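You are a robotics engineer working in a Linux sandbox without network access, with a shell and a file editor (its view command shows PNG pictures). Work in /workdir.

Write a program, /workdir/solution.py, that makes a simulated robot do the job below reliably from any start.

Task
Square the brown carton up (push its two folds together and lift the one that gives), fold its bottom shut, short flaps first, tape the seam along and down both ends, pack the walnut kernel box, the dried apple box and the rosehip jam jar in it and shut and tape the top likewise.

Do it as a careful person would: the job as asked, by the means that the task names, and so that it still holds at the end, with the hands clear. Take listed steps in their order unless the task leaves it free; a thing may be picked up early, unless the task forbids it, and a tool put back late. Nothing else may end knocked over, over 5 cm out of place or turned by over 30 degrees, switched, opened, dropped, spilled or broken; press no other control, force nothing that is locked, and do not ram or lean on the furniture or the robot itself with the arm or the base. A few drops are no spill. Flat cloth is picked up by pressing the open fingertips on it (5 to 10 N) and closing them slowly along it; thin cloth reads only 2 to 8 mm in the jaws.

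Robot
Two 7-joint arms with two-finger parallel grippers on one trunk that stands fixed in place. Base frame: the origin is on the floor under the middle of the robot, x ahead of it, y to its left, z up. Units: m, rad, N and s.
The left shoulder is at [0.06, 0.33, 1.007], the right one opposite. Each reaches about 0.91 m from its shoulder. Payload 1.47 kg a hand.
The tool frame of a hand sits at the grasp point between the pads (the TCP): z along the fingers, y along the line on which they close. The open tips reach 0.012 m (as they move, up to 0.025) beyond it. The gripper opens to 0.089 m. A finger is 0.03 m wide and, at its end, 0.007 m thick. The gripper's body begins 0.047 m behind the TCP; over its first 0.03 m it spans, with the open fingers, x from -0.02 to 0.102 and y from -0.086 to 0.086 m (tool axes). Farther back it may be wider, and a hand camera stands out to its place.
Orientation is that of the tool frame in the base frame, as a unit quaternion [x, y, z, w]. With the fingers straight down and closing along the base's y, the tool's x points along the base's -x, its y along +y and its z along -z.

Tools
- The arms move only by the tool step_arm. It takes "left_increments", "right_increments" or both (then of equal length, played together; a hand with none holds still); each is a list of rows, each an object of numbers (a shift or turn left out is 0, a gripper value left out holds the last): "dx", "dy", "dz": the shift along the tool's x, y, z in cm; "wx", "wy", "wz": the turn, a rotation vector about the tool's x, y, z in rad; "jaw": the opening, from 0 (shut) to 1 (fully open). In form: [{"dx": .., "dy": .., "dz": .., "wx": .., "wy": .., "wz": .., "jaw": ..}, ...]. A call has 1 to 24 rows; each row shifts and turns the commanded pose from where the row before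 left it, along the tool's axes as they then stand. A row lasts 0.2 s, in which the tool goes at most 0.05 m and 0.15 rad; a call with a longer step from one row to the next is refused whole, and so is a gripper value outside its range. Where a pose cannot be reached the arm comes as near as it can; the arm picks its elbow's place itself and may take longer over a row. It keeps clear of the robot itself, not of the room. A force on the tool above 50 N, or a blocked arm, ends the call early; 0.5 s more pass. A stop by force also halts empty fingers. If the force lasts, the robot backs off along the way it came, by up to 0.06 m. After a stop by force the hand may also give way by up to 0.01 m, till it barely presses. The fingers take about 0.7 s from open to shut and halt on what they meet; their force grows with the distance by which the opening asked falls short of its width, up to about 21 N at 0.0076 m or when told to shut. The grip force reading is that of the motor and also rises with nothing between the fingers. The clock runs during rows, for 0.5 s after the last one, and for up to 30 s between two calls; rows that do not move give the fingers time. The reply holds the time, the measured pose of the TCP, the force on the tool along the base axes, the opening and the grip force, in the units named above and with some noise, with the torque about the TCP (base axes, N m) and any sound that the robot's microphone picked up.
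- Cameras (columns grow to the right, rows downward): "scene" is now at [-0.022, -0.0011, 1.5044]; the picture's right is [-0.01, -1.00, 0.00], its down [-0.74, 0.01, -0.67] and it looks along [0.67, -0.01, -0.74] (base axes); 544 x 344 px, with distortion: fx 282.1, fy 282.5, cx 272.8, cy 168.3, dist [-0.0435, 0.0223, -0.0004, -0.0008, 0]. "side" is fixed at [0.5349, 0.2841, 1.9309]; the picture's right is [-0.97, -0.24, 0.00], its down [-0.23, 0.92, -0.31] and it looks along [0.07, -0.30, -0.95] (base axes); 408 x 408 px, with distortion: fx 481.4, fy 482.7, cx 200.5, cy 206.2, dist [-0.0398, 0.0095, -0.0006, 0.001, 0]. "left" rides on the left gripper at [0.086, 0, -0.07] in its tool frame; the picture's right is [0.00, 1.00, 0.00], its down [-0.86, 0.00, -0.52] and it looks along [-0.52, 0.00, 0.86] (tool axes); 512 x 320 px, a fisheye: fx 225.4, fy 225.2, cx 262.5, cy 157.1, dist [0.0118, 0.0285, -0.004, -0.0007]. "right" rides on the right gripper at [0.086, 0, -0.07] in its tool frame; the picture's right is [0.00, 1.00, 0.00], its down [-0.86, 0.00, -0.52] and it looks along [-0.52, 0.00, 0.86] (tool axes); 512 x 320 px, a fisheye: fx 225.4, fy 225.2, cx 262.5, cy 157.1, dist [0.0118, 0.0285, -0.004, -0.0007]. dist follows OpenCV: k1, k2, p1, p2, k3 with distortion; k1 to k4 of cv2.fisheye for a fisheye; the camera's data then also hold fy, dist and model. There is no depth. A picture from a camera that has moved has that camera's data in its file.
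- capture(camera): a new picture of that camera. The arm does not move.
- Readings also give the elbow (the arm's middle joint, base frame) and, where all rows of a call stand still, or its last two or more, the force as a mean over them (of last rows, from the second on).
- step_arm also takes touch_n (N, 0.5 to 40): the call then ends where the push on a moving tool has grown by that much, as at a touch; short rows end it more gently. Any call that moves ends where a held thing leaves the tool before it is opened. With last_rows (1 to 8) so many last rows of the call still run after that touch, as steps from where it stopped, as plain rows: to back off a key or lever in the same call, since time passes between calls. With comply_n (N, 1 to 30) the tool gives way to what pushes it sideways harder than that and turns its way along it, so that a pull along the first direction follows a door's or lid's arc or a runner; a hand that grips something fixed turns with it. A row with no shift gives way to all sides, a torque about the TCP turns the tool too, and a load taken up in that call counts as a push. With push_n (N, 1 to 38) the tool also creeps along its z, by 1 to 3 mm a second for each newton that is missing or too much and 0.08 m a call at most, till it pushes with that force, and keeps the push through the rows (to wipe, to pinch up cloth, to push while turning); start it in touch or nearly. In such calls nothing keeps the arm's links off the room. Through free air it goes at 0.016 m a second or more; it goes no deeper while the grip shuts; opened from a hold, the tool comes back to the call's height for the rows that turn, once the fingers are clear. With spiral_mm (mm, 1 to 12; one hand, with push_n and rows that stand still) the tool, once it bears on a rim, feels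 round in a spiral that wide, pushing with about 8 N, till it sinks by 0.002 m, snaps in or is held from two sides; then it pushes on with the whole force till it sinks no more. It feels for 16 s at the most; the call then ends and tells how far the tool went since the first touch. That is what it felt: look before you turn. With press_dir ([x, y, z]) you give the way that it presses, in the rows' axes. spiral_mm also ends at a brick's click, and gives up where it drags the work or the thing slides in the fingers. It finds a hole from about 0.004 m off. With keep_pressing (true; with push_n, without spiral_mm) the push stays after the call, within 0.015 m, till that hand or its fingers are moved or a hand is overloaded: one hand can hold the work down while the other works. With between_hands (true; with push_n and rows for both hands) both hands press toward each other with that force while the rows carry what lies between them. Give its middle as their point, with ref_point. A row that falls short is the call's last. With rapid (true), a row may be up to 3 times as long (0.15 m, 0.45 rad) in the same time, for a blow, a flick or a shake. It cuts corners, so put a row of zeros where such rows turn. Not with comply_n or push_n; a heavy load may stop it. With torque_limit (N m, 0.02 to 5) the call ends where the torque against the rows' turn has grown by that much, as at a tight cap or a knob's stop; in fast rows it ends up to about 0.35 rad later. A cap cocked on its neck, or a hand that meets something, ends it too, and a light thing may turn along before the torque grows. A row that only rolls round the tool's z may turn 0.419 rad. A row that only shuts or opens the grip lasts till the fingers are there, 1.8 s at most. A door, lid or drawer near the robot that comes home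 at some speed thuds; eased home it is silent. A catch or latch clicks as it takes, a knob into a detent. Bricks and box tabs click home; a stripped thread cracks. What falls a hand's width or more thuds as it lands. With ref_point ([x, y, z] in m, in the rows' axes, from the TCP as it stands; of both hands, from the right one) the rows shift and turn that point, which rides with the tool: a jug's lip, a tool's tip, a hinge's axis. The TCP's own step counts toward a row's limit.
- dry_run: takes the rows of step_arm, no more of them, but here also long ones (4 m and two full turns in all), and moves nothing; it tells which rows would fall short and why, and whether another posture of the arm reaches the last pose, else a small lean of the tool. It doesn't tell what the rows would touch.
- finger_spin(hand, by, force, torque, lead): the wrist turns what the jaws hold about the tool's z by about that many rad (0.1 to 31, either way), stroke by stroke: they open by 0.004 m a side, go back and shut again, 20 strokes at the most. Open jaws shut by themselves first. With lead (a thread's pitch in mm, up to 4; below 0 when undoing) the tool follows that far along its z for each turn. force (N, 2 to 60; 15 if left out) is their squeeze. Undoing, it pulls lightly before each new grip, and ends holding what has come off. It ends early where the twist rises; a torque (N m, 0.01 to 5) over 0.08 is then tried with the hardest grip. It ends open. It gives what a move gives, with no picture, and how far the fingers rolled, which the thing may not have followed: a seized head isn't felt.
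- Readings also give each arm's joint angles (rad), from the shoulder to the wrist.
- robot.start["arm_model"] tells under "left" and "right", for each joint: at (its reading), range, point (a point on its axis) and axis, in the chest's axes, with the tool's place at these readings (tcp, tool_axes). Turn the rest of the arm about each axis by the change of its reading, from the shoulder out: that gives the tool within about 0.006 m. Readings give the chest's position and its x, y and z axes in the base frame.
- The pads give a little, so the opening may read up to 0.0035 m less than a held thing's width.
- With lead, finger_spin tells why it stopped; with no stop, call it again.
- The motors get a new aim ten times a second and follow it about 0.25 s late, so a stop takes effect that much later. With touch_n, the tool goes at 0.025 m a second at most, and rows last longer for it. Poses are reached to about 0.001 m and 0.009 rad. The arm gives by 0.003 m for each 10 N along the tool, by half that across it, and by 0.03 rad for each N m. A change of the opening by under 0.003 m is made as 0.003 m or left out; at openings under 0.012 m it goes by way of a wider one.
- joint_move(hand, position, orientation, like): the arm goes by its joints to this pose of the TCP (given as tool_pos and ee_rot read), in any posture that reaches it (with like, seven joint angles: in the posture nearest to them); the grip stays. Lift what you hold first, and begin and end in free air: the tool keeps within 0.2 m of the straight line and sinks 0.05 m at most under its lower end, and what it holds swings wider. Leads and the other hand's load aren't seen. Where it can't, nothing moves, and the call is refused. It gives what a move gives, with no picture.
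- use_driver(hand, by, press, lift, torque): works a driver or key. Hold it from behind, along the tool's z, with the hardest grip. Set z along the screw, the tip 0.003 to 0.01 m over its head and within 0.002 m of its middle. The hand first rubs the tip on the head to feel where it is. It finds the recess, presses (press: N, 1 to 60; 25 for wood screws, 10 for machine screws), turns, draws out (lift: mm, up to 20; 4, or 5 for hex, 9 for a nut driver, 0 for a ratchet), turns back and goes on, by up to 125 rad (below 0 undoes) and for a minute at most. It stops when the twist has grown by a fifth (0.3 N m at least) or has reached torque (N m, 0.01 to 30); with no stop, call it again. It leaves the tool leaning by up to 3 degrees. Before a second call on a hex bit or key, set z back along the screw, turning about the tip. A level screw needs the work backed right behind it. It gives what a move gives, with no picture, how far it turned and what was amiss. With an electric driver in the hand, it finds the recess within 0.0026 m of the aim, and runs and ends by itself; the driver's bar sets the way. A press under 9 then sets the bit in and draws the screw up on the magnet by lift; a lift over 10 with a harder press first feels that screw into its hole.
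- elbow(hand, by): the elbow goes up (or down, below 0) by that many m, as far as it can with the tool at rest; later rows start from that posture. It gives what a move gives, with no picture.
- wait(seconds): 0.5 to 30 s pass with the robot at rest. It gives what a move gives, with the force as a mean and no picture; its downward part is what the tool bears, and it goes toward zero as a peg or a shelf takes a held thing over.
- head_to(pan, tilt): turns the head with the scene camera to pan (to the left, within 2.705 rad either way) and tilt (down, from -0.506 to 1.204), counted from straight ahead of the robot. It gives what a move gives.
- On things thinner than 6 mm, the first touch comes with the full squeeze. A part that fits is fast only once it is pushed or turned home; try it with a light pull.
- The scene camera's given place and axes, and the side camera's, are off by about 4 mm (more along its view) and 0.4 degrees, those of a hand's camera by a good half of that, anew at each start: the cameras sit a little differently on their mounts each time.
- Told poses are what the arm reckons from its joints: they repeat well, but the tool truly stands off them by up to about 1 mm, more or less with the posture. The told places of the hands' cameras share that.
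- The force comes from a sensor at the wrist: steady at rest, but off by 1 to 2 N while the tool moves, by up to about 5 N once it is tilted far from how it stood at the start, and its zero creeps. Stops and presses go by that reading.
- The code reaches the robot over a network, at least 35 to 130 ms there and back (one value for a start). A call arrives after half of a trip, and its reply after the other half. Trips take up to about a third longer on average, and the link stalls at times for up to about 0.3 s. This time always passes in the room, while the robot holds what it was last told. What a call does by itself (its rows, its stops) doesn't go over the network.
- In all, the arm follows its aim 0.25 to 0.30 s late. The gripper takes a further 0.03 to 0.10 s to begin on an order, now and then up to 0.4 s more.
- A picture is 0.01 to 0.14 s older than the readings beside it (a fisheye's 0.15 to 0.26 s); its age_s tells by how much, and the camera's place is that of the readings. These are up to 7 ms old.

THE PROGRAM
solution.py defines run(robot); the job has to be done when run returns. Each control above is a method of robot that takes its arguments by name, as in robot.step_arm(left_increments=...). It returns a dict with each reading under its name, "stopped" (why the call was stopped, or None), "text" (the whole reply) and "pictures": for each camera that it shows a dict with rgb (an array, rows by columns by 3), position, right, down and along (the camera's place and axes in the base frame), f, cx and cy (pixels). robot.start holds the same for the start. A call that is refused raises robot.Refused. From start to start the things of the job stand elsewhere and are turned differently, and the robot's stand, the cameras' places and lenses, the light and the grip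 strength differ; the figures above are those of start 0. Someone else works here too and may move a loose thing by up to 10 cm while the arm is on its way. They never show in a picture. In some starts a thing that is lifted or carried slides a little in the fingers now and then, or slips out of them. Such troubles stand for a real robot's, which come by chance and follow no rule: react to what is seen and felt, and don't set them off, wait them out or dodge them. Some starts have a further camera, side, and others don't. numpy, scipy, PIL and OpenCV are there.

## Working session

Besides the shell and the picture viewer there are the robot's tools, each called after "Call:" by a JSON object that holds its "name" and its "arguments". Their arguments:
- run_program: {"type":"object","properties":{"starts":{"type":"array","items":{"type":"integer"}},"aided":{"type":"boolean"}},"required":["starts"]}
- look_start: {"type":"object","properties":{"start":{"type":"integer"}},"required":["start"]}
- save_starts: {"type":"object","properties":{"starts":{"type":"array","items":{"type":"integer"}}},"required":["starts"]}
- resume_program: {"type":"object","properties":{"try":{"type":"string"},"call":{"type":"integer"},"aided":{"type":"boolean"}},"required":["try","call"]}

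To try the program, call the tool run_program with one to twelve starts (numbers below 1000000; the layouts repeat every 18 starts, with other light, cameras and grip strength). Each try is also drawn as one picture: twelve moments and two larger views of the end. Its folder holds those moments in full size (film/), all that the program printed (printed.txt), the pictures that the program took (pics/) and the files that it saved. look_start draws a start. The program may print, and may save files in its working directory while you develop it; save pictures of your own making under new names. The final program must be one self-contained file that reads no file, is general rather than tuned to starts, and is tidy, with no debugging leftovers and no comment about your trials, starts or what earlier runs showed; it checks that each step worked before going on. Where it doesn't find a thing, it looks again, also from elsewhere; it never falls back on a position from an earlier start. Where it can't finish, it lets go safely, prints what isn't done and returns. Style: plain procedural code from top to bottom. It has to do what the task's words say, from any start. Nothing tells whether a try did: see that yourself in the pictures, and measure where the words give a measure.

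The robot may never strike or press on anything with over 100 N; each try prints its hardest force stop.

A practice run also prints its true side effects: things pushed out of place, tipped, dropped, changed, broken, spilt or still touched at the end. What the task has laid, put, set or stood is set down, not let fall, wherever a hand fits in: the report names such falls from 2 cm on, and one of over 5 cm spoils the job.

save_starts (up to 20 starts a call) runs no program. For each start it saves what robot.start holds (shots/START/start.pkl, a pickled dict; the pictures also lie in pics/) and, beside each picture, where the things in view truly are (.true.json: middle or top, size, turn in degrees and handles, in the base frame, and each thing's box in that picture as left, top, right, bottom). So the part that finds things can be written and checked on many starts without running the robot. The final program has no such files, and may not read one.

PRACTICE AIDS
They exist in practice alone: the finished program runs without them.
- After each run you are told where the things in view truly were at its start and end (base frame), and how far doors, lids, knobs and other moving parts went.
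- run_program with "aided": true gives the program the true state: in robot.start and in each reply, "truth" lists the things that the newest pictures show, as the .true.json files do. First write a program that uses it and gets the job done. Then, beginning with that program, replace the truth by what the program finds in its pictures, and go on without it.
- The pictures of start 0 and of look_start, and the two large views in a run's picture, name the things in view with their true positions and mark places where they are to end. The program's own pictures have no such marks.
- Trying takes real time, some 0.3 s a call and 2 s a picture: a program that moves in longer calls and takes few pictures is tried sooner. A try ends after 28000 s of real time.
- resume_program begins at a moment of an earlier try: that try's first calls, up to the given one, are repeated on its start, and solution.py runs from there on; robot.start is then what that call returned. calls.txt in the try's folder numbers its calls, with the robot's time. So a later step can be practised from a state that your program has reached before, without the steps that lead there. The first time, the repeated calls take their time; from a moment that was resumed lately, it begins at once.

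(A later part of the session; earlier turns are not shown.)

```bash
cd /workdir && cp -r src src_ctx12a && wc -l src/*.py && cat src/a_core.py
```

```text
  480 src/a_core.py
  377 src/b_see.py
  795 src/c_job.py
   75 src/dbg.py
  124 src/fake.py
    3 src/t.py
    3 src/t_full.py
 1857 total
"""Makes up a flat carton, tapes its bottom, packs three goods in it and tapes its top.

A pose is a pair (position, rotation matrix) in the base frame. The carton's axes are
ex (across the seam, away from the robot) and ey (along the seam, to the left).
"""
import re
from contextlib import suppress

import cv2
import numpy as np
from scipy.spatial.transform import Rotation

X, Y, Z = np.eye(3)
HANDS = ('left', 'right')
TIP = np.array([0, 0, 0.025])           # end of the shut fingers, in the tool's axes
CAMERA = np.array([0.086, 0, -0.07])     # the hand camera, in the tool's axes
FULL_JAW = 0.0887
ARM_LENGTH = 0.635                      # from the shoulder to the wrist, nearly stretched

TABLE = 0.74
LENGTH, WIDTH, HEIGHT, FLAP = 0.2, 0.143, 0.096, 0.07
WALL_SPAN = 0.14                        # a short wall, from crease to crease
BOTTOM_UP, UPRIGHT = 0.167, 0.098       # height of the upper creases over the table
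FLOOR = 0.008                           # height of the inner bottom over the table
BOARD = TABLE + 0.009
SPOT, SPOT_HEADING = np.array([0.61, -0.2, TABLE]), 54     # where both arms can work on the standing carton
GUN_SPOT = np.array([0.66, -0.52, TABLE])     # where the tape gun is set right in the fingers
CARTON, GUN, JAR = 'carton', 'tape gun', 'rosehip jam jar'
GOODS = {'walnut kernel box': (0.085, 0.052, 0.040),
         'dried apple box': (0.095, 0.055, 0.036),
         JAR: (0.052, 0.052, 0.064)}
PINCH, PACKING_SLIDE = 0.015, 0.065
SPLAY_MOST, SPLAY, SPLAY_REST = -108, -82, -57      # the near top flap: overbent, held open, let go
GUN_TILT = 12                           # the fingers lean toward the tape gun's head by this angle
ROLLER = np.array([0.186, 0.034, 0.003])    # the gun's roller from the grasp point: ahead, to the right, down
HUB = np.array([0.082, -0.028, -0.023])     # the top of the roll's hub, likewise
TAPING_POSTURE = np.array([-0.9, 1.0, 0.9, 1.4, 1.0, 0.8, 1.5])    # from these joint angles the right arm gets round the carton
ROLLER_RADIUS, HUB_RADIUS, ROLL_RADIUS = 0.012, 0.037, 0.054
COLOURS = {'red': (0.85, 0.26, 0.25, 0.13), 'green': (-0.14, 0.52, 0.14, 0.17),     # log(R/G), log(G/B) and their spreads
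           'gold': (0.24, 0.9, 0.14, 0.22), 'jam': (0.68, 0.42, 0.18, 0.16),
           'blue': (-0.3, -0.3, 0.22, 0.18), 'orange': (0.53, 0.95, 0.14, 0.25)}

link = {}       # the robot and what it told last
aim = {}        # the commanded pose of each hand
arms = {}       # the joints of each arm
laden = {}      # what each hand holds
seen = {}       # the place and heading in which each thing was seen last
heard = set()   # the sounds that were picked up
borrowed = {}   # the grasp in which the tape gun was taken, until it is laid back


class GiveUp(Exception):
    """A step of the job cannot be done."""


# ---------------------------------------------------------------- geometry

def vec(*values):
    return np.array(values, float)


def unit(v):
    return np.asarray(v, float) / np.linalg.norm(v)


def sin(degrees):
    return np.sin(np.radians(degrees))


def cos(degrees):
    return np.cos(np.radians(degrees))


def turn(axis, degrees):
    return cv2.Rodrigues(np.asarray(axis, float) * np.radians(degrees))[0]


def turn_vector(rotation):
    return Rotation.from_matrix(rotation).as_rotvec()


def heading_of(v):
    return float(np.degrees(np.arctan2(v[1], v[0])))


def wrap(degrees, period=360):
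    return (degrees + period / 2) % period - period / 2


def pointing(heading, down=0):
    return vec(cos(heading) * cos(down), sin(heading) * cos(down), -sin(down))


def axes(heading):
    return pointing(heading), pointing(heading + 90)


def tool(fingers, camera):
    """The orientation with the fingers along one direction and the camera toward another."""
    z = unit(fingers)
    y = unit(np.cross(z, camera))
    return np.column_stack([np.cross(y, z), y, z])


def placed(point, rotation, spot=TIP):
    """The pose that brings a spot of the tool to a point."""
    return point - rotation @ spot, rotation


def tip_on(point, normal, rotation):
    """The pose in which the shut fingertips touch a face at a point."""
    half = 0.015 * abs(normal @ rotation[:, 0]) + 0.006 * abs(normal @ rotation[:, 1])
    return placed(point + half * normal, rotation)


def shifted(pose, by):
    return pose[0] + by, pose[1]


def backed(pose, by):
    return pose[0] - by * pose[1][:, 2], pose[1]


def tip_reach(width):
    """How far the fingertips reach beyond the grasp point at an opening."""
    return float(np.interp(width, [0, 0.02, 0.04, 0.06, 0.075, FULL_JAW],
                           [0.025, 0.0245, 0.023, 0.02, 0.0165, 0.012]))


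def between(a, b, part):
    swing = Rotation.from_rotvec(turn_vector(a[1].T @ b[1]) * part).as_matrix()
    return a[0] + (b[0] - a[0]) * part, a[1] @ swing


def steps_needed(a, b, step, swing):
    return max(1, int(np.ceil(max(np.linalg.norm(b[0] - a[0]) / step,
                                  np.linalg.norm(turn_vector(a[1].T @ b[1])) / swing))))


# ---------------------------------------------------------------- the arms

def read_arms(start):
    chest = np.array(start['chest position'])
    for hand, model in start['arm_model'].items():
        arms[hand] = dict(at=np.array(model['at']), limits=np.array(model['range']),
                          points=np.array(model['point']) + chest,
                          axes=np.array([unit(a) for a in model['axis']]),
                          tcp=np.array(model['tcp']) + chest,
                          rotation=Rotation.from_matrix(np.array(model['tool_axes']).T).as_matrix())


def forward(hand, joints):
    """The tool's pose and the joints' points and axes at these joint angles."""
    arm = arms[hand]
    rotation, shift = np.eye(3), np.zeros(3)
    points, directions = np.zeros((7, 3)), np.zeros((7, 3))
    for i in range(7):
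        points[i], directions[i] = rotation @ arm['points'][i] + shift, rotation @ arm['axes'][i]
        swing = cv2.Rodrigues(directions[i] * (joints[i] - arm['at'][i]))[0]
        rotation, shift = swing @ rotation, swing @ (shift - points[i]) + points[i]
    return (rotation @ arm['tcp'] + shift, rotation @ arm['rotation']), points, directions


def elbow_axes(hand, points):
    """Up and outward, seen across the line from the shoulder to the wrist."""
    line = unit(points[5] - points[1])
    up = unit(Z - line * line[2])
    return up, np.cross(up, line) * (1 if hand == 'left' else -1)


def solve(hand, target, joints, rounds=15, elbow=None):
    """The joint angles nearest to the given ones that reach a pose, and by how much they miss it.

    With elbow, the elbow also leans outward by that many degrees.
    """
    for _ in range(rounds):
        (position, rotation), points, directions = forward(hand, joints)
        error = np.r_[target[0] - position, 0.3 * turn_vector(target[1] @ rotation.T)]
        jacobian = np.vstack([np.cross(directions, position - points).T, 0.3 * directions.T])
        if elbow is not None:
            up, outward = elbow_axes(hand, points)
            across = outward * cos(elbow) - up * sin(elbow)
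            error = np.r_[error, (points[1] - points[3]) @ across]
            jacobian = np.vstack([jacobian, np.r_[np.cross(directions[:3], points[3] - points[:3]) @ across, np.zeros(4)]])
        miss = np.linalg.norm(error)
        if miss < 2e-4:
            break
        change = jacobian.T @ np.linalg.solve(jacobian @ jacobian.T + (1e-5 + 0.02 * miss) * np.eye(len(error)), error)
        joints = joints + change * min(1, 0.4 / np.abs(change).max())
    return joints, miss


def postures(hand, pose):
    """Joint angles for a pose, with the elbow more or less outward and the wrist bent either way."""
    reach = backed(pose, 0.29)[0] - arms[hand]['points'][1]
    inward = np.radians(heading_of(reach)) * (-1 if hand == 'left' else 1)
    for elbow in (10, 25, 42, 60):
        joints, miss = solve(hand, pose, vec(inward - 0.6, 0.6, 0.8, 1.7, -0.5, 1, 0), 60, elbow)
        flipped, flipped_miss = solve(hand, pose, joints * vec(1, 1, 1, 1, 1, -1, 1) + np.pi * vec(0, 0, 0, 0, 1, 0, 1), 60, elbow)
        for found, error in ((joints, miss), (flipped, flipped_miss)):
            if error < 1e-3:
                yield wrap(found, 2 * np.pi)


def ease(hand, joints, path):
    """How far, at the worst, the arm stays from its limits, its dead points and the table along a path."""
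    low, high = arms[hand]['limits'].T
    worst = []
    for last, target in zip(path[:1] + path, path):
        count = steps_needed(last, target, 0.04, 0.2)
        for i in range(count):
            joints, miss = solve(hand, between(last, target, (i + 1) / count), joints)
            if miss > 1e-3:
                return -1
            points = forward(hand, joints)[1]
            up, outward = elbow_axes(hand, points)
            lean = np.arctan2((points[3] - points[1]) @ outward, (points[3] - points[1]) @ up)
            worst.append(min((joints - low).min(), (high - joints).min(), joints[3] - 0.5, lean + 0.35, 1.75 - lean,
                             0.15 + abs(joints[1]), 0.15 + abs(joints[5]),
                             10 * max(0.45 - points[5, 0], points[5, 2] - TABLE - 0.125)))
    return min(worst) + 0.1 * np.mean(worst)


# ---------------------------------------------------------------- moving

def call(name, **arguments):
    reply = getattr(link['robot'], name)(**arguments)
    if name != 'capture':
        link['reply'] = reply
        heard.update(re.findall(r'\w+', ' '.join(re.findall('heard:(.*)', reply['text']))))
    return reply


def reading(hand, name):
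    return link['reply'][hand + '_' + name]


def pose_of(hand):
    return np.array(reading(hand, 'tool_pos')), Rotation.from_quat(reading(hand, 'ee_rot')).as_matrix()


def force_on(hand):
    return np.array(reading(hand, 'wrist_force'))


def tip_of(hand):
    position, rotation = pose_of(hand)
    return position + rotation @ TIP


def rows_to(hand, poses, jaw):
    """The rows that take a hand's commanded pose through these poses."""
    rows = []
    for target in poses:
        position, rotation = aim[hand]
        values = np.r_[100 * rotation.T @ (target[0] - position), turn_vector(rotation.T @ target[1])]
        rows.append(dict(zip(('dx', 'dy', 'dz', 'wx', 'wy', 'wz'), np.round(values, 6).tolist())))
        if jaw is not None:
            rows[-1]['jaw'] = min(1.0, float(jaw) / FULL_JAW)
        aim[hand] = target
    return rows


def left_below(hand):
    """Notes that what a hand held has to be looked for below it. The goods may then stand on the board or beside it."""
    name = laden.pop(hand)
    place, heading = seen[name]
    seen[name] = np.r_[aim[hand][0][:2], (TABLE + BOARD) / 2 if name in GOODS else place[2]], heading
    return name


def trouble_of(stop):
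    """Words for a stop."""
    for hand in laden:
        if 'left the tool' in stop and (hand + ' hand' in stop or len(laden) == 1):
            return 'the %s slipped from the fingers' % left_below(hand)
    return 'the arms were stopped: ' + stop


def move(left=None, right=None, step=0.04, swing=0.13, rest=0, left_jaw=None, right_jaw=None, touch=None):
    """Takes each hand through its poses, in step with the other. True if a touch ended it."""
    paths = {hand: path if isinstance(path, list) else [path]
             for hand, path in zip(HANDS, (left, right)) if path is not None}
    jaws = dict(left=left_jaw, right=right_jaw)
    for hand in HANDS:
        if jaws[hand]:
            laden.pop(hand, None)
    poses, last = {hand: [] for hand in paths}, dict(aim)
    for i in range(max(len(path) for path in paths.values())):
        targets = {hand: path[min(i, len(path) - 1)] for hand, path in paths.items()}
        count = max(steps_needed(last[hand], targets[hand], step, swing) for hand in paths)
        for hand in paths:
            poses[hand] += [between(last[hand], targets[hand], (j + 1) / count) for j in range(count)]
        last = targets
    for hand in paths:
        poses[hand] += [last[hand]] * rest
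    for first in range(0, len(poses[hand]), 24):
        arguments = {hand + '_increments': rows_to(hand, poses[hand][first:first + 24], jaws[hand]) for hand in paths}
        reply = call('step_arm', **arguments, **({} if touch is None else {'touch_n': touch}))
        stop, wanted = reply['stopped'], dict(aim)
        if stop:
            aim.update({hand: pose_of(hand) for hand in HANDS})
            if touch is not None and 'as was asked' in stop:
                return True
            if 'left the tool' not in stop or any(hand + ' hand' in stop for hand in laden):
                raise GiveUp(trouble_of(stop))
            done = first + int(re.search(r'\d+', stop)[0]) - 1
            remaining = [poses[hand][done:] if hand in paths else wanted[hand] for hand in HANDS]
            return move(*remaining, step, swing, 0, left_jaw, right_jaw, touch)
        for hand in paths:
            if hand + ' hand out of reach' in reply['text']:
                aim[hand] = pose_of(hand)
                if np.linalg.norm(wanted[hand][0] - aim[hand][0]) > 0.015:
                    raise GiveUp('the %s hand cannot reach its place' % hand)
    return False


def go(hand, path, jaw=None, **options):
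    return move(**{hand: path, hand + '_jaw': jaw}, **options)


def shift(hand, by, **options):
    return go(hand, shifted(aim[hand], by), **options)


def grip(hand, opening):
    """Sets the jaws, waits for them and tells their opening."""
    go(hand, aim[hand], jaw=opening, rest=5)
    return reading(hand, 'width')


def take(hand, name, least, most):
    """Shuts the jaws on a thing, and checks by their opening that they have it."""
    if not least < grip(hand, 0) < most:
        raise GiveUp('the %s hand missed the %s' % (hand, name))
    laden[hand] = name


def feel(hand, by, force=2.0):
    """Moves slowly until the hand touches something. True if it did. The other hand keeps its push."""
    other = HANDS[hand == 'left']
    pushing_toward = aim[other]
    touched = shift(hand, by, step=0.003, touch=force)
    if np.linalg.norm(pushing_toward[0] - aim[other][0]) > 0.002:
        go(other, pushing_toward, step=0.005)
    return touched


def steady_force(hand):
    go(hand, aim[hand], rest=3)
    return force_on(hand)


def press(hand, direction, force, zero, depth=0.03):
    """Leans along a direction until the hand pushes with this force. True if it does."""
    gone = 0
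    for _ in range(8):
        missing = force + (force_on(hand) - zero) @ direction
        if abs(missing) < 1.5:
            return True
        more = float(np.clip(0.0007 * missing, -0.008, min(0.008, depth - gone)))
        gone += more
        shift(hand, more * direction, step=0.004, rest=3)
    return False


def lowest(hand, joints):
    """The height of the lowest part of the hand, or of the tape gun in it."""
    position, rotation = forward(hand, joints)[0]
    spots = [2 * TIP, 1.2 * CAMERA, vec(0, 0.08, -0.06), vec(0, -0.08, -0.06)]
    if hand == 'right' and hand in laden:
        spots += [turn(Y, -tilt) @ (1.1 * ROLLER) for tilt in (GUN_TILT, 45)]
    return position[2] + min(rotation[2] @ spot for spot in spots)


def swing_to(hand, goal):
    """Takes the arm through free air to these joint angles. Where the hand would dip on the way, the shoulder lifts it."""
    for step in (0.6, 0.3, 0.15, 0.15):
        start = np.array(reading(hand, 'joint angles'))

        def way(part, lift):
            return start + (goal - start) * part - lift * sin(180 * part) * np.eye(7)[1]

        floor = min(lowest(hand, start), lowest(hand, goal), 1.0) - 0.01
        lift = max(np.arange(0, 1.1, 0.1), key=lambda lift: min(
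            [floor] + [lowest(hand, way(part, lift)) for part in np.linspace(0.1, 0.9, 9)]))
        count = int(max(np.abs(goal - start).max(), 4 * lift) / step) + 1
        for joints in (way((i + 1) / count, lift) for i in range(count)):
            pose = forward(hand, joints)[0]
            try:
                reply = call('joint_move', hand=hand, position=pose[0].tolist(), like=joints.tolist(),
                             orientation=Rotation.from_matrix(pose[1]).as_quat().tolist())
            except link['robot'].Refused as refusal:
                note('refused', hand, joints, refusal)
                if step > 0.15:
                    break
                continue
            aim[hand] = pose
            if reply['stopped']:
                aim.update({hand: pose_of(hand) for hand in HANDS})
                raise GiveUp(trouble_of(reply['stopped']))
        if np.abs(goal - reading(hand, 'joint angles')).max() < 0.25:
            return
    raise GiveUp('the %s arm did not get into its posture' % hand)


def plan(hand, paths):
    """The ease of the easiest of these paths, its number and the best posture to begin it in."""
    choices = [(ease(hand, joints, path), i, joints) for i, path in enumerate(paths) for joints in postures(hand, path[0])]
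    return max(choices, key=lambda choice: choice[0], default=(-1, 0, None))


def enter(hand, *paths):
    """Swings the arm to the start of the easiest of these paths, in the best posture for it. Tells which."""
    score, i, joints = plan(hand, paths)
    if score < 0.06 or link.get("verbose"): note('enter', hand, i, score, joints)
    if score < 0:
        raise GiveUp('the %s hand cannot reach its work' % hand)
    swing_to(hand, joints)
    return i


def rise(hand, height=1.08):
    """Lifts the hand, and draws it in as far as the arm's length asks."""
    lift = max(0, height - aim[hand][0][2]) * Z
    points = forward(hand, reading(hand, 'joint angles'))[1]
    wrist = points[5] + lift - points[1]
    excess = np.linalg.norm(wrist[:2]) - np.sqrt(ARM_LENGTH ** 2 - wrist[2] ** 2)
    shift(hand, lift - max(0, excess) * pointing(heading_of(wrist)))


def park(hand):
    """Lifts the hand clear and swings it out of the head camera's view."""
    rise(hand)
    swing_to(hand, vec(-1.3, 0.25, 0.8, 1.7, -0.2, 1.5, -0.4))


def let_go(hand):
    """Lowers what the hand holds until it rests, and opens the fingers."""
    feel(hand, min(0, TABLE + 0.005 - tip_of(hand)[2]) * Z)
    if laden[hand] != CARTON:
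        left_below(hand)
    grip(hand, reading(hand, 'width') + 0.014)


def withdraw(hand):
    """Lifts the hand clear. It lets go of what it holds, but for the tape gun."""
    if laden.get(hand) == GUN:
        return rise(hand, 1.2)
    if hand in laden:
        let_go(hand)
    if aim[hand][0][2] < 1.0:
        go(hand, backed(aim[hand], 0.05), step=0.02)
        rise(hand, 1.04)


def attempt(hands, step, *arguments):
    """Does a step. If it goes wrong, takes these hands clear and begins it anew."""
    for tries_left in (3, 2, 1, 0):
        try:
            return step(*arguments)
        except GiveUp as trouble:
            if not tries_left:
                raise
            print('Trying again, because %s.' % trouble)
            for hand in hands:
                with suppress(GiveUp):
                    withdraw(hand)


def view_from(hand, point, distance=0.31):
    """Brings the hand's camera to a clear view of a point."""
    outward = heading_of(point - arms[hand]['points'][1])
    for lean in (15, 30, 45):
        views = [[placed(point - distance * pointing(heading, 105 - lean),
                         tool(pointing(heading, 90 - lean), pointing(heading)), CAMERA)]
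                 for heading in outward + vec(0, -25, 25)]
        if plan(hand, views)[0] > 0.3:
            break
    enter(hand, *views)
```

```bash
cd /workdir && cat src/b_see.py
```

```text
# ---------------------------------------------------------------- pictures

def project(picture, points):
    """The pixels at which points show."""
    x, y, z = [(points - picture['position']) @ picture[axis] for axis in ('right', 'down', 'along')]
    k = picture['dist']
    if picture['model'] == 'fisheye':
        across = np.hypot(x, y) + 1e-9
        angle = np.arctan2(across, z)
        scale = angle * np.polyval([k[3], k[2], k[1], k[0], 1], angle ** 2) / across
    else:
        z = np.maximum(z, 1e-3)
        scale = np.polyval([k[1], k[0], 1], (x * x + y * y) / (z * z)) / z
    return np.stack([picture['cx'] + picture['f'] * x * scale, picture['cy'] + picture['fy'] * y * scale], -1)


def edge_maps(log):
    """For each of twelve directions, how clearly a step of colour or a thin line runs that way through each pixel.

    Card and wood differ mostly in tint, so that counts most.
    """
    colours = log @ np.array([[2, 2, 2], [-17, 30, -13], [5, 0, -5]], np.float32).T
    columns, rows = np.meshgrid(np.arange(-9, 10), np.arange(-9, 10))
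    maps = []
    for angle in range(0, 180, 15):
        along, across = columns * cos(angle) + rows * sin(angle), (rows * cos(angle) - columns * sin(angle)) / 1.5
        bell = np.exp(-(along / 4) ** 2 / 2 - across ** 2 / 2)
        step, line = across * bell, (across ** 2 - np.average(across ** 2, weights=bell)) * bell
        maps.append(np.sqrt(sum((cv2.filter2D(colours, -1, 2 * kernel / np.abs(kernel).sum()) ** 2).sum(-1)
                                for kernel in (step, 1.3 * line))))
    maps = np.dstack(maps)
    nearby = cv2.blur(cv2.dilate(maps.max(-1), np.ones((7, 7))), (7, 7))
    return (maps - maps.mean(-1, keepdims=True)) / (0.6 + 0.6 * nearby[..., None])


def clear_view(picture, pose, width):
    """Which pixels of a hand's camera are not taken up by its fingers, its body or the lens's rim."""
    clear = np.zeros(picture['rgb'].shape[:2], np.uint8)
    cv2.circle(clear, (round(picture['cx']), round(picture['cy'])), round(1.1 * picture['f']), 1, -1)
    end = tip_reach(width)
    for side in (1, -1):
        for near, far, inner, outer, half in ((end - 0.04, end, width / 2, width / 2 + 0.011, 0.015),
                                              (-0.045, end - 0.04, width / 2, 0.03 + 0.5 * width, 0.018),
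                                              (-0.07, -0.047, 0, 0.05 + 0.42 * width, 0.022)):
            corners = vec(*[(x, side * y, z) for x in (-half, half) for y in (inner, outer) for z in (near, far)])
            pixels = project(picture, pose[0] + corners @ pose[1].T)
            cv2.fillConvexPoly(clear, cv2.convexHull(np.round(pixels).astype(np.int32)), 0)
    return cv2.erode(clear, np.ones((9, 9))).astype(np.float32)


def prepared(picture, clear):
    """Adds the picture's edges and, for each of the known colours, how well each pixel matches it."""
    rgb = picture['rgb'].astype(np.float32)
    log = np.log(rgb + 0.05 * np.median(rgb) + 1)
    hue = cv2.GaussianBlur(log[..., :2] - log[..., 1:], (0, 0), 0.7)
    paint = np.dstack([np.exp(-(((hue - colour[:2]) / colour[2:]) ** 2).sum(-1) / 2) for colour in COLOURS.values()])
    clear = clear[..., None]
    return dict(picture, clear=clear, edges=edge_maps(log) * clear, paint=paint.astype(np.float32) * clear)


def look(*cameras):
    """Fresh pictures from these cameras."""
    hands = {camera: aim[camera] for camera in cameras if camera in HANDS}
    if hands:
        move(**hands, rest=1)
    pictures = []
    for camera in cameras:
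        picture = call('capture', camera=camera)['pictures'][camera]
        pictures.append(prepared(picture, clear_view(picture, pose_of(camera), reading(camera, 'width'))
                                 if camera in HANDS else np.ones(picture['rgb'].shape[:2], np.float32)))
    return pictures


def sample(maps, pixels, layers):
    """The values of a stack of maps at pixels, each from its own layer; 0 outside the picture."""
    height, width, depth = maps.shape
    corner = np.floor(pixels).astype(int)
    part = pixels - corner
    within = (corner >= 0).all(-1) & (corner < (width - 1, height - 1)).all(-1)
    index = np.where(within, (corner[..., 1] * width + corner[..., 0]) * depth + layers, 0)
    upper, lower = [maps.take(index + row) * (1 - part[..., 0]) + maps.take(index + row + depth) * part[..., 0]
                    for row in (0, width * depth)]
    return within * (upper * (1 - part[..., 1]) + lower * part[..., 1])


# ---------------------------------------------------------------- shapes

def pieces(start, end):
    count = max(1, round(np.linalg.norm(end - start) / 0.012))
    points = np.linspace(start, end, count + 1)
    return list(zip(points[:-1], points[1:]))


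def ring(middle, radius, count):
    around = np.linspace(0, 360, count + 1)
    return middle + radius * np.stack([cos(around), sin(around), 0 * around], -1)


def circle(middle, radius, count=24):
    points = ring(middle, radius, count)
    return list(zip(points[:-1], points[1:]))


def outline(panel):
    corner, a, b = panel
    return pieces(corner, corner + a) + pieces(corner + b, corner + a + b) \
        + pieces(corner, corner + b) + pieces(corner + a, corner + a + b)


def block(low, high):
    """The top and the four sides of a block, each as a corner and two sides."""
    x, y, z = np.diag(high - low)
    return [(low + z, x, y), (low, x, z), (low + y, x, z), (low, y, z), (low + x, y, z)]


def shape(panels, lines, spots=(), unlike=()):
    """A thing in its own frame: panels that hide what is behind them, short pieces of its edges,
    spots that have a colour and spots beside it that have not."""
    return dict(panels=np.reshape(panels, (-1, 3, 3)), lines=np.reshape(lines, (-1, 2, 3)),
                spots=np.reshape([spot[0] for spot in [*spots, *unlike]], (-1, 3)),
                colours=np.array([list(COLOURS).index(spot[1]) for spot in [*spots, *unlike]], int),
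                signs=np.r_[np.ones(len(spots)), -np.ones(len(unlike))])


def carton_panels(angle, upper, lower):
    """The walls and flaps of the upright carton, from the middle of its walls.

    The angle is that between two walls; upper holds the inward angles of the near, far, left and right flap.
    """
    span = WALL_SPAN * (X * sin(angle) - Y * cos(angle)) + 0.005 * X
    near_right = -span / 2 - (LENGTH + 0.002) / 2 * Y - HEIGHT / 2 * Z
    length = (LENGTH + 0.002) * Y
    walls = [(near_right, length), (near_right + span + length, -length), (near_right + length, span), (near_right + span, -span)]
    panels = []
    for i, ((corner, side), bend) in enumerate(zip(walls, upper)):
        inward, gap, inset = np.cross(unit(side), Z), 0.003 * unit(side), 0.004 * Z * (i > 1)
        panels += [(corner + inset, side, HEIGHT * Z - 2 * inset),
                   (corner + HEIGHT * Z - inset + gap, side - 2 * gap, FLAP * (Z * cos(bend) + inward * sin(bend)))]
        if lower:
            panels.append((corner + inset + gap, side - 2 * gap, -FLAP * Z))
    return np.array(panels)


def edges_of(panels):
    return [piece for panel in panels for piece in outline(panel)]


def standing_shape(height, flaps=(0, 0, 0, 0)):
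    """The carton on the table with its upper creases at this height. What lies deep inside is too dark to count."""
    panels = carton_panels(87, flaps, height > HEIGHT + FLAP / 2)
    panels[:, 0] += (height - HEIGHT / 2) * Z
    dark = vec(0.004 - WIDTH / 2, 0.002 - LENGTH / 2, height - 0.012), (WIDTH - 0.008) * X, (LENGTH - 0.004) * Y
    return shape([*panels, dark], edges_of(panels))


def lying_shape(angle):
    """The carton lying on a long wall, from the middle of that wall."""
    panels = carton_panels(angle, (0, 0, 0, 0), True) @ turn(Y, -90).T
    panels[:, 0] += (WALL_SPAN * (Z * sin(angle) - Y * cos(angle)) + 0.009 * Z) / 2
    return shape(panels, edges_of(panels))


def good_shape(name):
    length, width, height = GOODS[name]
    if length == width:
        lid = [(point, 'gold') for radius in (0.009, 0.02) for point in ring(height * Z, radius, 8)[1:]]
        jam = [(point, 'jam') for point in ring(0.03 * Z, width / 2, 8)[1:]]
        return shape(block(vec(-0.017, -0.017, 0), vec(0.017, 0.017, height - 0.002)), circle((height - 0.001) * Z, 0.025), lid + jam,
                     [(point, 'gold') for point in ring(0.055 * Z, 0.042, 18)[1:]])
    colour = 'green' if 'walnut' in name else 'red'
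    panels = block(vec(-length / 2, -width / 2, 0), vec(length / 2, width / 2, height))
    rim = [(vec(x * (length / 2 - 0.004), y * (width / 2 - 0.004), height), colour)
           for x in (-1, -0.5, 0, 0.5, 1) for y in (-1, 0, 1) if abs(x) == 1 or y]
    return shape(panels, edges_of(panels),
                 rim + [(corner + i * a + j * b, colour) for corner, a, b in panels[1:] for i in (0.15, 0.85) for j in (0.15, 0.85)])


def gun_shape():
    """The tape gun as it lies, from its grasp point."""
    hub, handle = HUB * (1, -1, -1), block(vec(-0.105, -0.011, -0.016), vec(0.021, 0.011, 0.012))[0]
    return shape([], circle(hub, HUB_RADIUS) + circle(hub, ROLL_RADIUS) + outline(handle),
                 [(point, 'blue') for point in ring(hub, 0.026, 8)[1:]] + [(point, 'orange') for point in ring(hub, 0.046, 8)[1:]]
                 + [(vec(x, 0, 0.012), 'blue') for x in np.linspace(-0.095, 0.01, 12)])


# ---------------------------------------------------------------- finding things

def unhidden(points, panels, eye):
    """Which points no panel hides from an eye."""
    clear = np.ones(len(points), bool)
    for corner, a, b in panels:
        basis = np.linalg.inv(np.column_stack([a, b, unit(np.cross(a, b))]))
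        origin, ends = basis @ (eye - corner), (points - corner) @ basis.T
        through = (origin[2] * ends[:, 2] < 0) & (np.abs(ends[:, 2]) > 0.001)
        hits = origin + (ends - origin) * (origin[2] / (origin[2] - ends[:, 2] + 1e-12))[:, None]
        clear &= ~(through & (hits[:, :2] > 0).all(1) & (hits[:, :2] < 1).all(1))
    return clear


def search(score, start, spans, steps, rounds):
    """The values near start with the best score, from ever finer grids round the best ones so far.

    The score is asked for many rows of values at once, and for the number of the round.
    """
    def grid(spans, steps):
        ranges = [np.arange(-round(span / step), round(span / step) + 1) * step for span, step in zip(spans, steps)]
        return np.stack(np.meshgrid(*ranges), -1).reshape(-1, len(start))

    steps = np.array(steps, float)
    rows = start + grid(spans, steps)
    for level in range(rounds):
        scores = np.concatenate([score(rows[i:i + 1000], level) for i in range(0, len(rows), 1000)])
        best = rows[np.argsort(-scores)[:60 // (level + 1)]]
        steps = steps / 2
        rows = np.unique((best[:, None] + grid(np.minimum(spans, steps), steps)).reshape(-1, len(start)).round(6), axis=0)
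    return best[0]


def drawn(picture, lines):
    """The middles of short lines in a picture, and the numbers of their directions."""
    ends = project(picture, lines)
    way = ends[..., 1, :] - ends[..., 0, :]
    return ends.mean(-2), np.round(np.arctan2(way[..., 1], way[..., 0]) / np.radians(15)).astype(int) % 12


def visible_parts(thing, picture, pose):
    """The pieces of edge that a picture would show of a thing in a pose, none twice, and its spots, their colours and weights."""
    eye = pose[1].T @ (picture['position'] - pose[0])
    lines = thing['lines'][unhidden(thing['lines'].mean(1), thing['panels'], eye)]
    middles, directions = drawn(picture, pose[0] + lines @ pose[1].T)
    same = (np.linalg.norm(middles[:, None] - middles, axis=-1) < picture['f'] / 70) & (np.abs(wrap(directions[:, None] - directions, 12)) < 2)
    kept = []
    for i in range(len(lines)):
        if not same[i, kept].any():
            kept.append(i)
    shown = unhidden(thing['spots'], thing['panels'], eye)
    signs = thing['signs'][shown]
    return lines[kept], thing['spots'][shown], thing['colours'][shown], signs / max(1, (signs > 0).sum())


def agreement(thing, pictures, poses, guess, step):
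    """A function that tells how well the pictures show a thing, for rows of values that poses turns into its poses."""
    pose = [part[0] for part in poses(np.array([guess]))]
    parts = [visible_parts(thing, picture, pose) for picture in pictures]
    blurred = {}

    def score(rows, level):
        positions, rotations = poses(rows)
        total = 0
        for i, (picture, (lines, spots, colours, weights)) in enumerate(zip(pictures, parts)):
            if (i, level) not in blurred:
                distance = np.linalg.norm(pose[0] + lines.mean(1) @ pose[1].T - picture['position'], axis=1).mean()
                spread = max(0.3, 0.5 * step * picture['f'] / distance / 2 ** level)
                edges, paint = [cv2.GaussianBlur(picture[key], (0, 0), spread) for key in ('edges', 'paint')]
                blurred[i, level] = edges * np.hypot(1, spread / 2), paint
            edges, paint = blurred[i, level]
            ends, dots = [positions[:, None] + points.reshape(-1, 3) @ rotations.transpose(0, 2, 1) for points in (lines, spots)]
            total = total + sample(edges, *drawn(picture, ends.reshape(len(rows), -1, 2, 3))).sum(1) \
                + len(lines) * sample(paint, project(picture, dots), colours) @ weights
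        return total

    return score


def quality(thing, pictures, pose):
    """How clearly the pictures show a thing in a pose: its edges count up to about 0.7, its colours up to 1."""
    edges, paint = np.zeros(2), np.zeros(2)
    for picture in pictures:
        lines, spots, colours, weights = visible_parts(thing, picture, pose)
        middles, directions = drawn(picture, pose[0] + lines @ pose[1].T)
        dots = project(picture, pose[0] + spots @ pose[1].T)
        edges += sample(picture['edges'], middles, directions).sum(), sample(picture['clear'], middles, 0).sum()
        paint += sample(picture['paint'], dots, colours) @ weights, sample(picture['clear'], dots, 0) @ (weights * (weights > 0))
    return edges[0] / max(edges[1], 0.1 * len(thing['lines']), 15) + paint[0] / max(paint[1], 0.5)


def fit(thing, pictures, place, heading, reach, swing):
    """The place and heading near these at which a thing fits the pictures best, and how well it fits there."""
    def poses(rows):
        rotations = Rotation.from_rotvec(np.outer(rows[:, 2], Z), degrees=True).as_matrix()
        return np.c_[rows[:, :2], np.full(len(rows), place[2])], rotations

    size = np.linalg.norm(thing['lines'][..., :2], axis=-1).mean()

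    def refined(start, reach, swing, step):
        score = agreement(thing, pictures, poses, start, step)
        return search(score, start, (*np.broadcast_to(reach, 2), swing), (step, step, np.degrees(step / size)), 4)

    fits = []
    for scope in ((0.024, min(swing, 10), 0.008), (reach, swing, 0.012))[:1 + (np.max(reach) > 0.03)]:
        x, y, angle = refined(refined(vec(place[0], place[1], heading), *scope), 0.008, min(swing, 0.4 / size), 0.004)
        fits.append((vec(x, y, place[2]), angle, quality(thing, pictures, (vec(x, y, place[2]), turn(Z, angle)))))
    return fits[-1] if fits[-1][2] > 1.1 * fits[0][2] else fits[0]


def sight(name, thing, pictures, reach=0.12, swing=30):
    """Looks for a thing round where it was seen last. True if it shows; its place is then noted."""
    place, heading, clarity = fit(thing, pictures, *seen[name], reach, swing * (name != JAR))
    if clarity > (0.48 if name != CARTON else 0.15 if pictures[0]['model'] == 'fisheye' else 0.2):
        seen[name] = place, heading
        return True
    return False


def find(name, thing, hand):
    """Looks at a thing with a hand's camera. If it does not show, searches with the head's camera and looks from elsewhere."""
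    top = np.r_[thing['lines'].mean((0, 1))[:2], thing['lines'][..., 2].max()]
    for aside in (0, 0, 0.12, -0.12):
        view_from(hand, seen[name][0] + turn(Z, seen[name][1]) @ top + aside * Y, 0.36 if top[2] < 0.02 else 0.3)
        if sight(name, thing, look(hand), 0.12 + abs(aside), 180 if name == GUN else 40):
            return seen[name]
        park(hand)
        sight(name, thing, look('scene'), 0.3, {CARTON: 45, GUN: 180}.get(name, 90))
    raise GiveUp('the %s was not found' % name)


def confirm(name, thing, *cameras):
    """Looks again from close by, and tells the thing's place if it is still where the hand is heading."""
    place, heading = seen[name]
    if not sight(name, thing, look(*cameras)) or np.linalg.norm(seen[name][0] - place) > 0.018 or abs(seen[name][1] - heading) > 7:
        raise GiveUp('the %s is no longer where it was' % name)
    return seen[name]


def survey():
    """Takes the arms out of the way and looks over the table for everything."""
    for hand in HANDS:
        park(hand)
    call('head_to', pan=-0.2, tilt=0.85)
    pictures = look('scene')
    seen.update({CARTON: (vec(0.68, -0.2, TABLE), 0), GUN: (vec(0.68, -0.52, TABLE + 0.032), 0)})
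    sight(CARTON, lying_shape(2), pictures, (0.15, 0.25), 40)
    sight(GUN, gun_shape(), pictures, (0.17, 0.25), 60)
    for name in GOODS:
        seen[name] = vec(0.73, 0.15, BOARD), 0
        if not sight(name, good_shape(name), pictures, (0.23, 0.3), 90):
            find(name, good_shape(name), 'left')
            park('left')


def taped(picture, points, across):
    """Whether tape, which is much more orange than the card beside it, lies over all these points."""
    log = np.log(cv2.blur(picture['rgb'].astype(np.float32), (3, 3)) + 3)
    on, beside = [sample(log[..., :1] - log[..., 2:], project(picture, points + side * across[None, None] * vec(1, -1)[:, None, None]), 0)
                  for side in (0.01, 0.05)]
    quiet('tape', on.min(0) - beside.mean(0))
    return (on.min(0) - beside.mean(0)).min() > 0.2


def gun_in_hand():
    """By its roll: how far the gun has slid in the fingers, in its own axes, and the tilt of the fingers against it."""
    pictures = look('right')
    position, rotation = pose_of('right')

    def tilted(angles):
        return rotation @ Rotation.from_rotvec(np.outer(-angles, Y), degrees=True).as_matrix()

    def about_grasp(rows):
        return position + np.einsum('nij,nj->ni', tilted(rows[:, 3]), HUB + rows[:, :3]), tilted(rows[:, 3])

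    def about_hub(rows):
        return position + rows[:, :3] @ rotation.T, tilted(rows[:, 3])

    rims = circle(0 * Z, HUB_RADIUS, 60) + circle(0 * Z, ROLL_RADIUS, 60)
    roll = shape([], rims, [(point, colour) for radius, colour in ((0.031, 'blue'), (0.045, 'orange'))
                            for point in ring(0 * Z, radius, 12)[1:]], [(point, 'blue') for point in ring(0 * Z, 0.045, 24)[1:]])
    start = vec(0, 0, 0, 20)
    rough = search(agreement(roll, pictures, about_grasp, start, 0.002), start, (0.02, 0.006, 0, 39), (0.002, 0.002, 1, 1.5), 3)
    start = np.r_[turn(Y, -rough[3]) @ (HUB + rough[:3]), rough[3]]
    best = search(agreement(shape([], rims), pictures, about_hub, start, 0.001), start, (0.004, 0.001, 0.004, 18), (0.001, 0.001, 0.001, 2), 4)
    clarity = quality(roll, pictures, [part[0] for part in about_hub(best[None])])
    quiet('in hand', turn(Y, best[3]) @ best[:3] - HUB, best[3], clarity)
    if clarity < 0.5:
        raise GiveUp('the tape gun is not in the hand')
    return turn(Y, best[3]) @ best[:3] - HUB, best[3]
```

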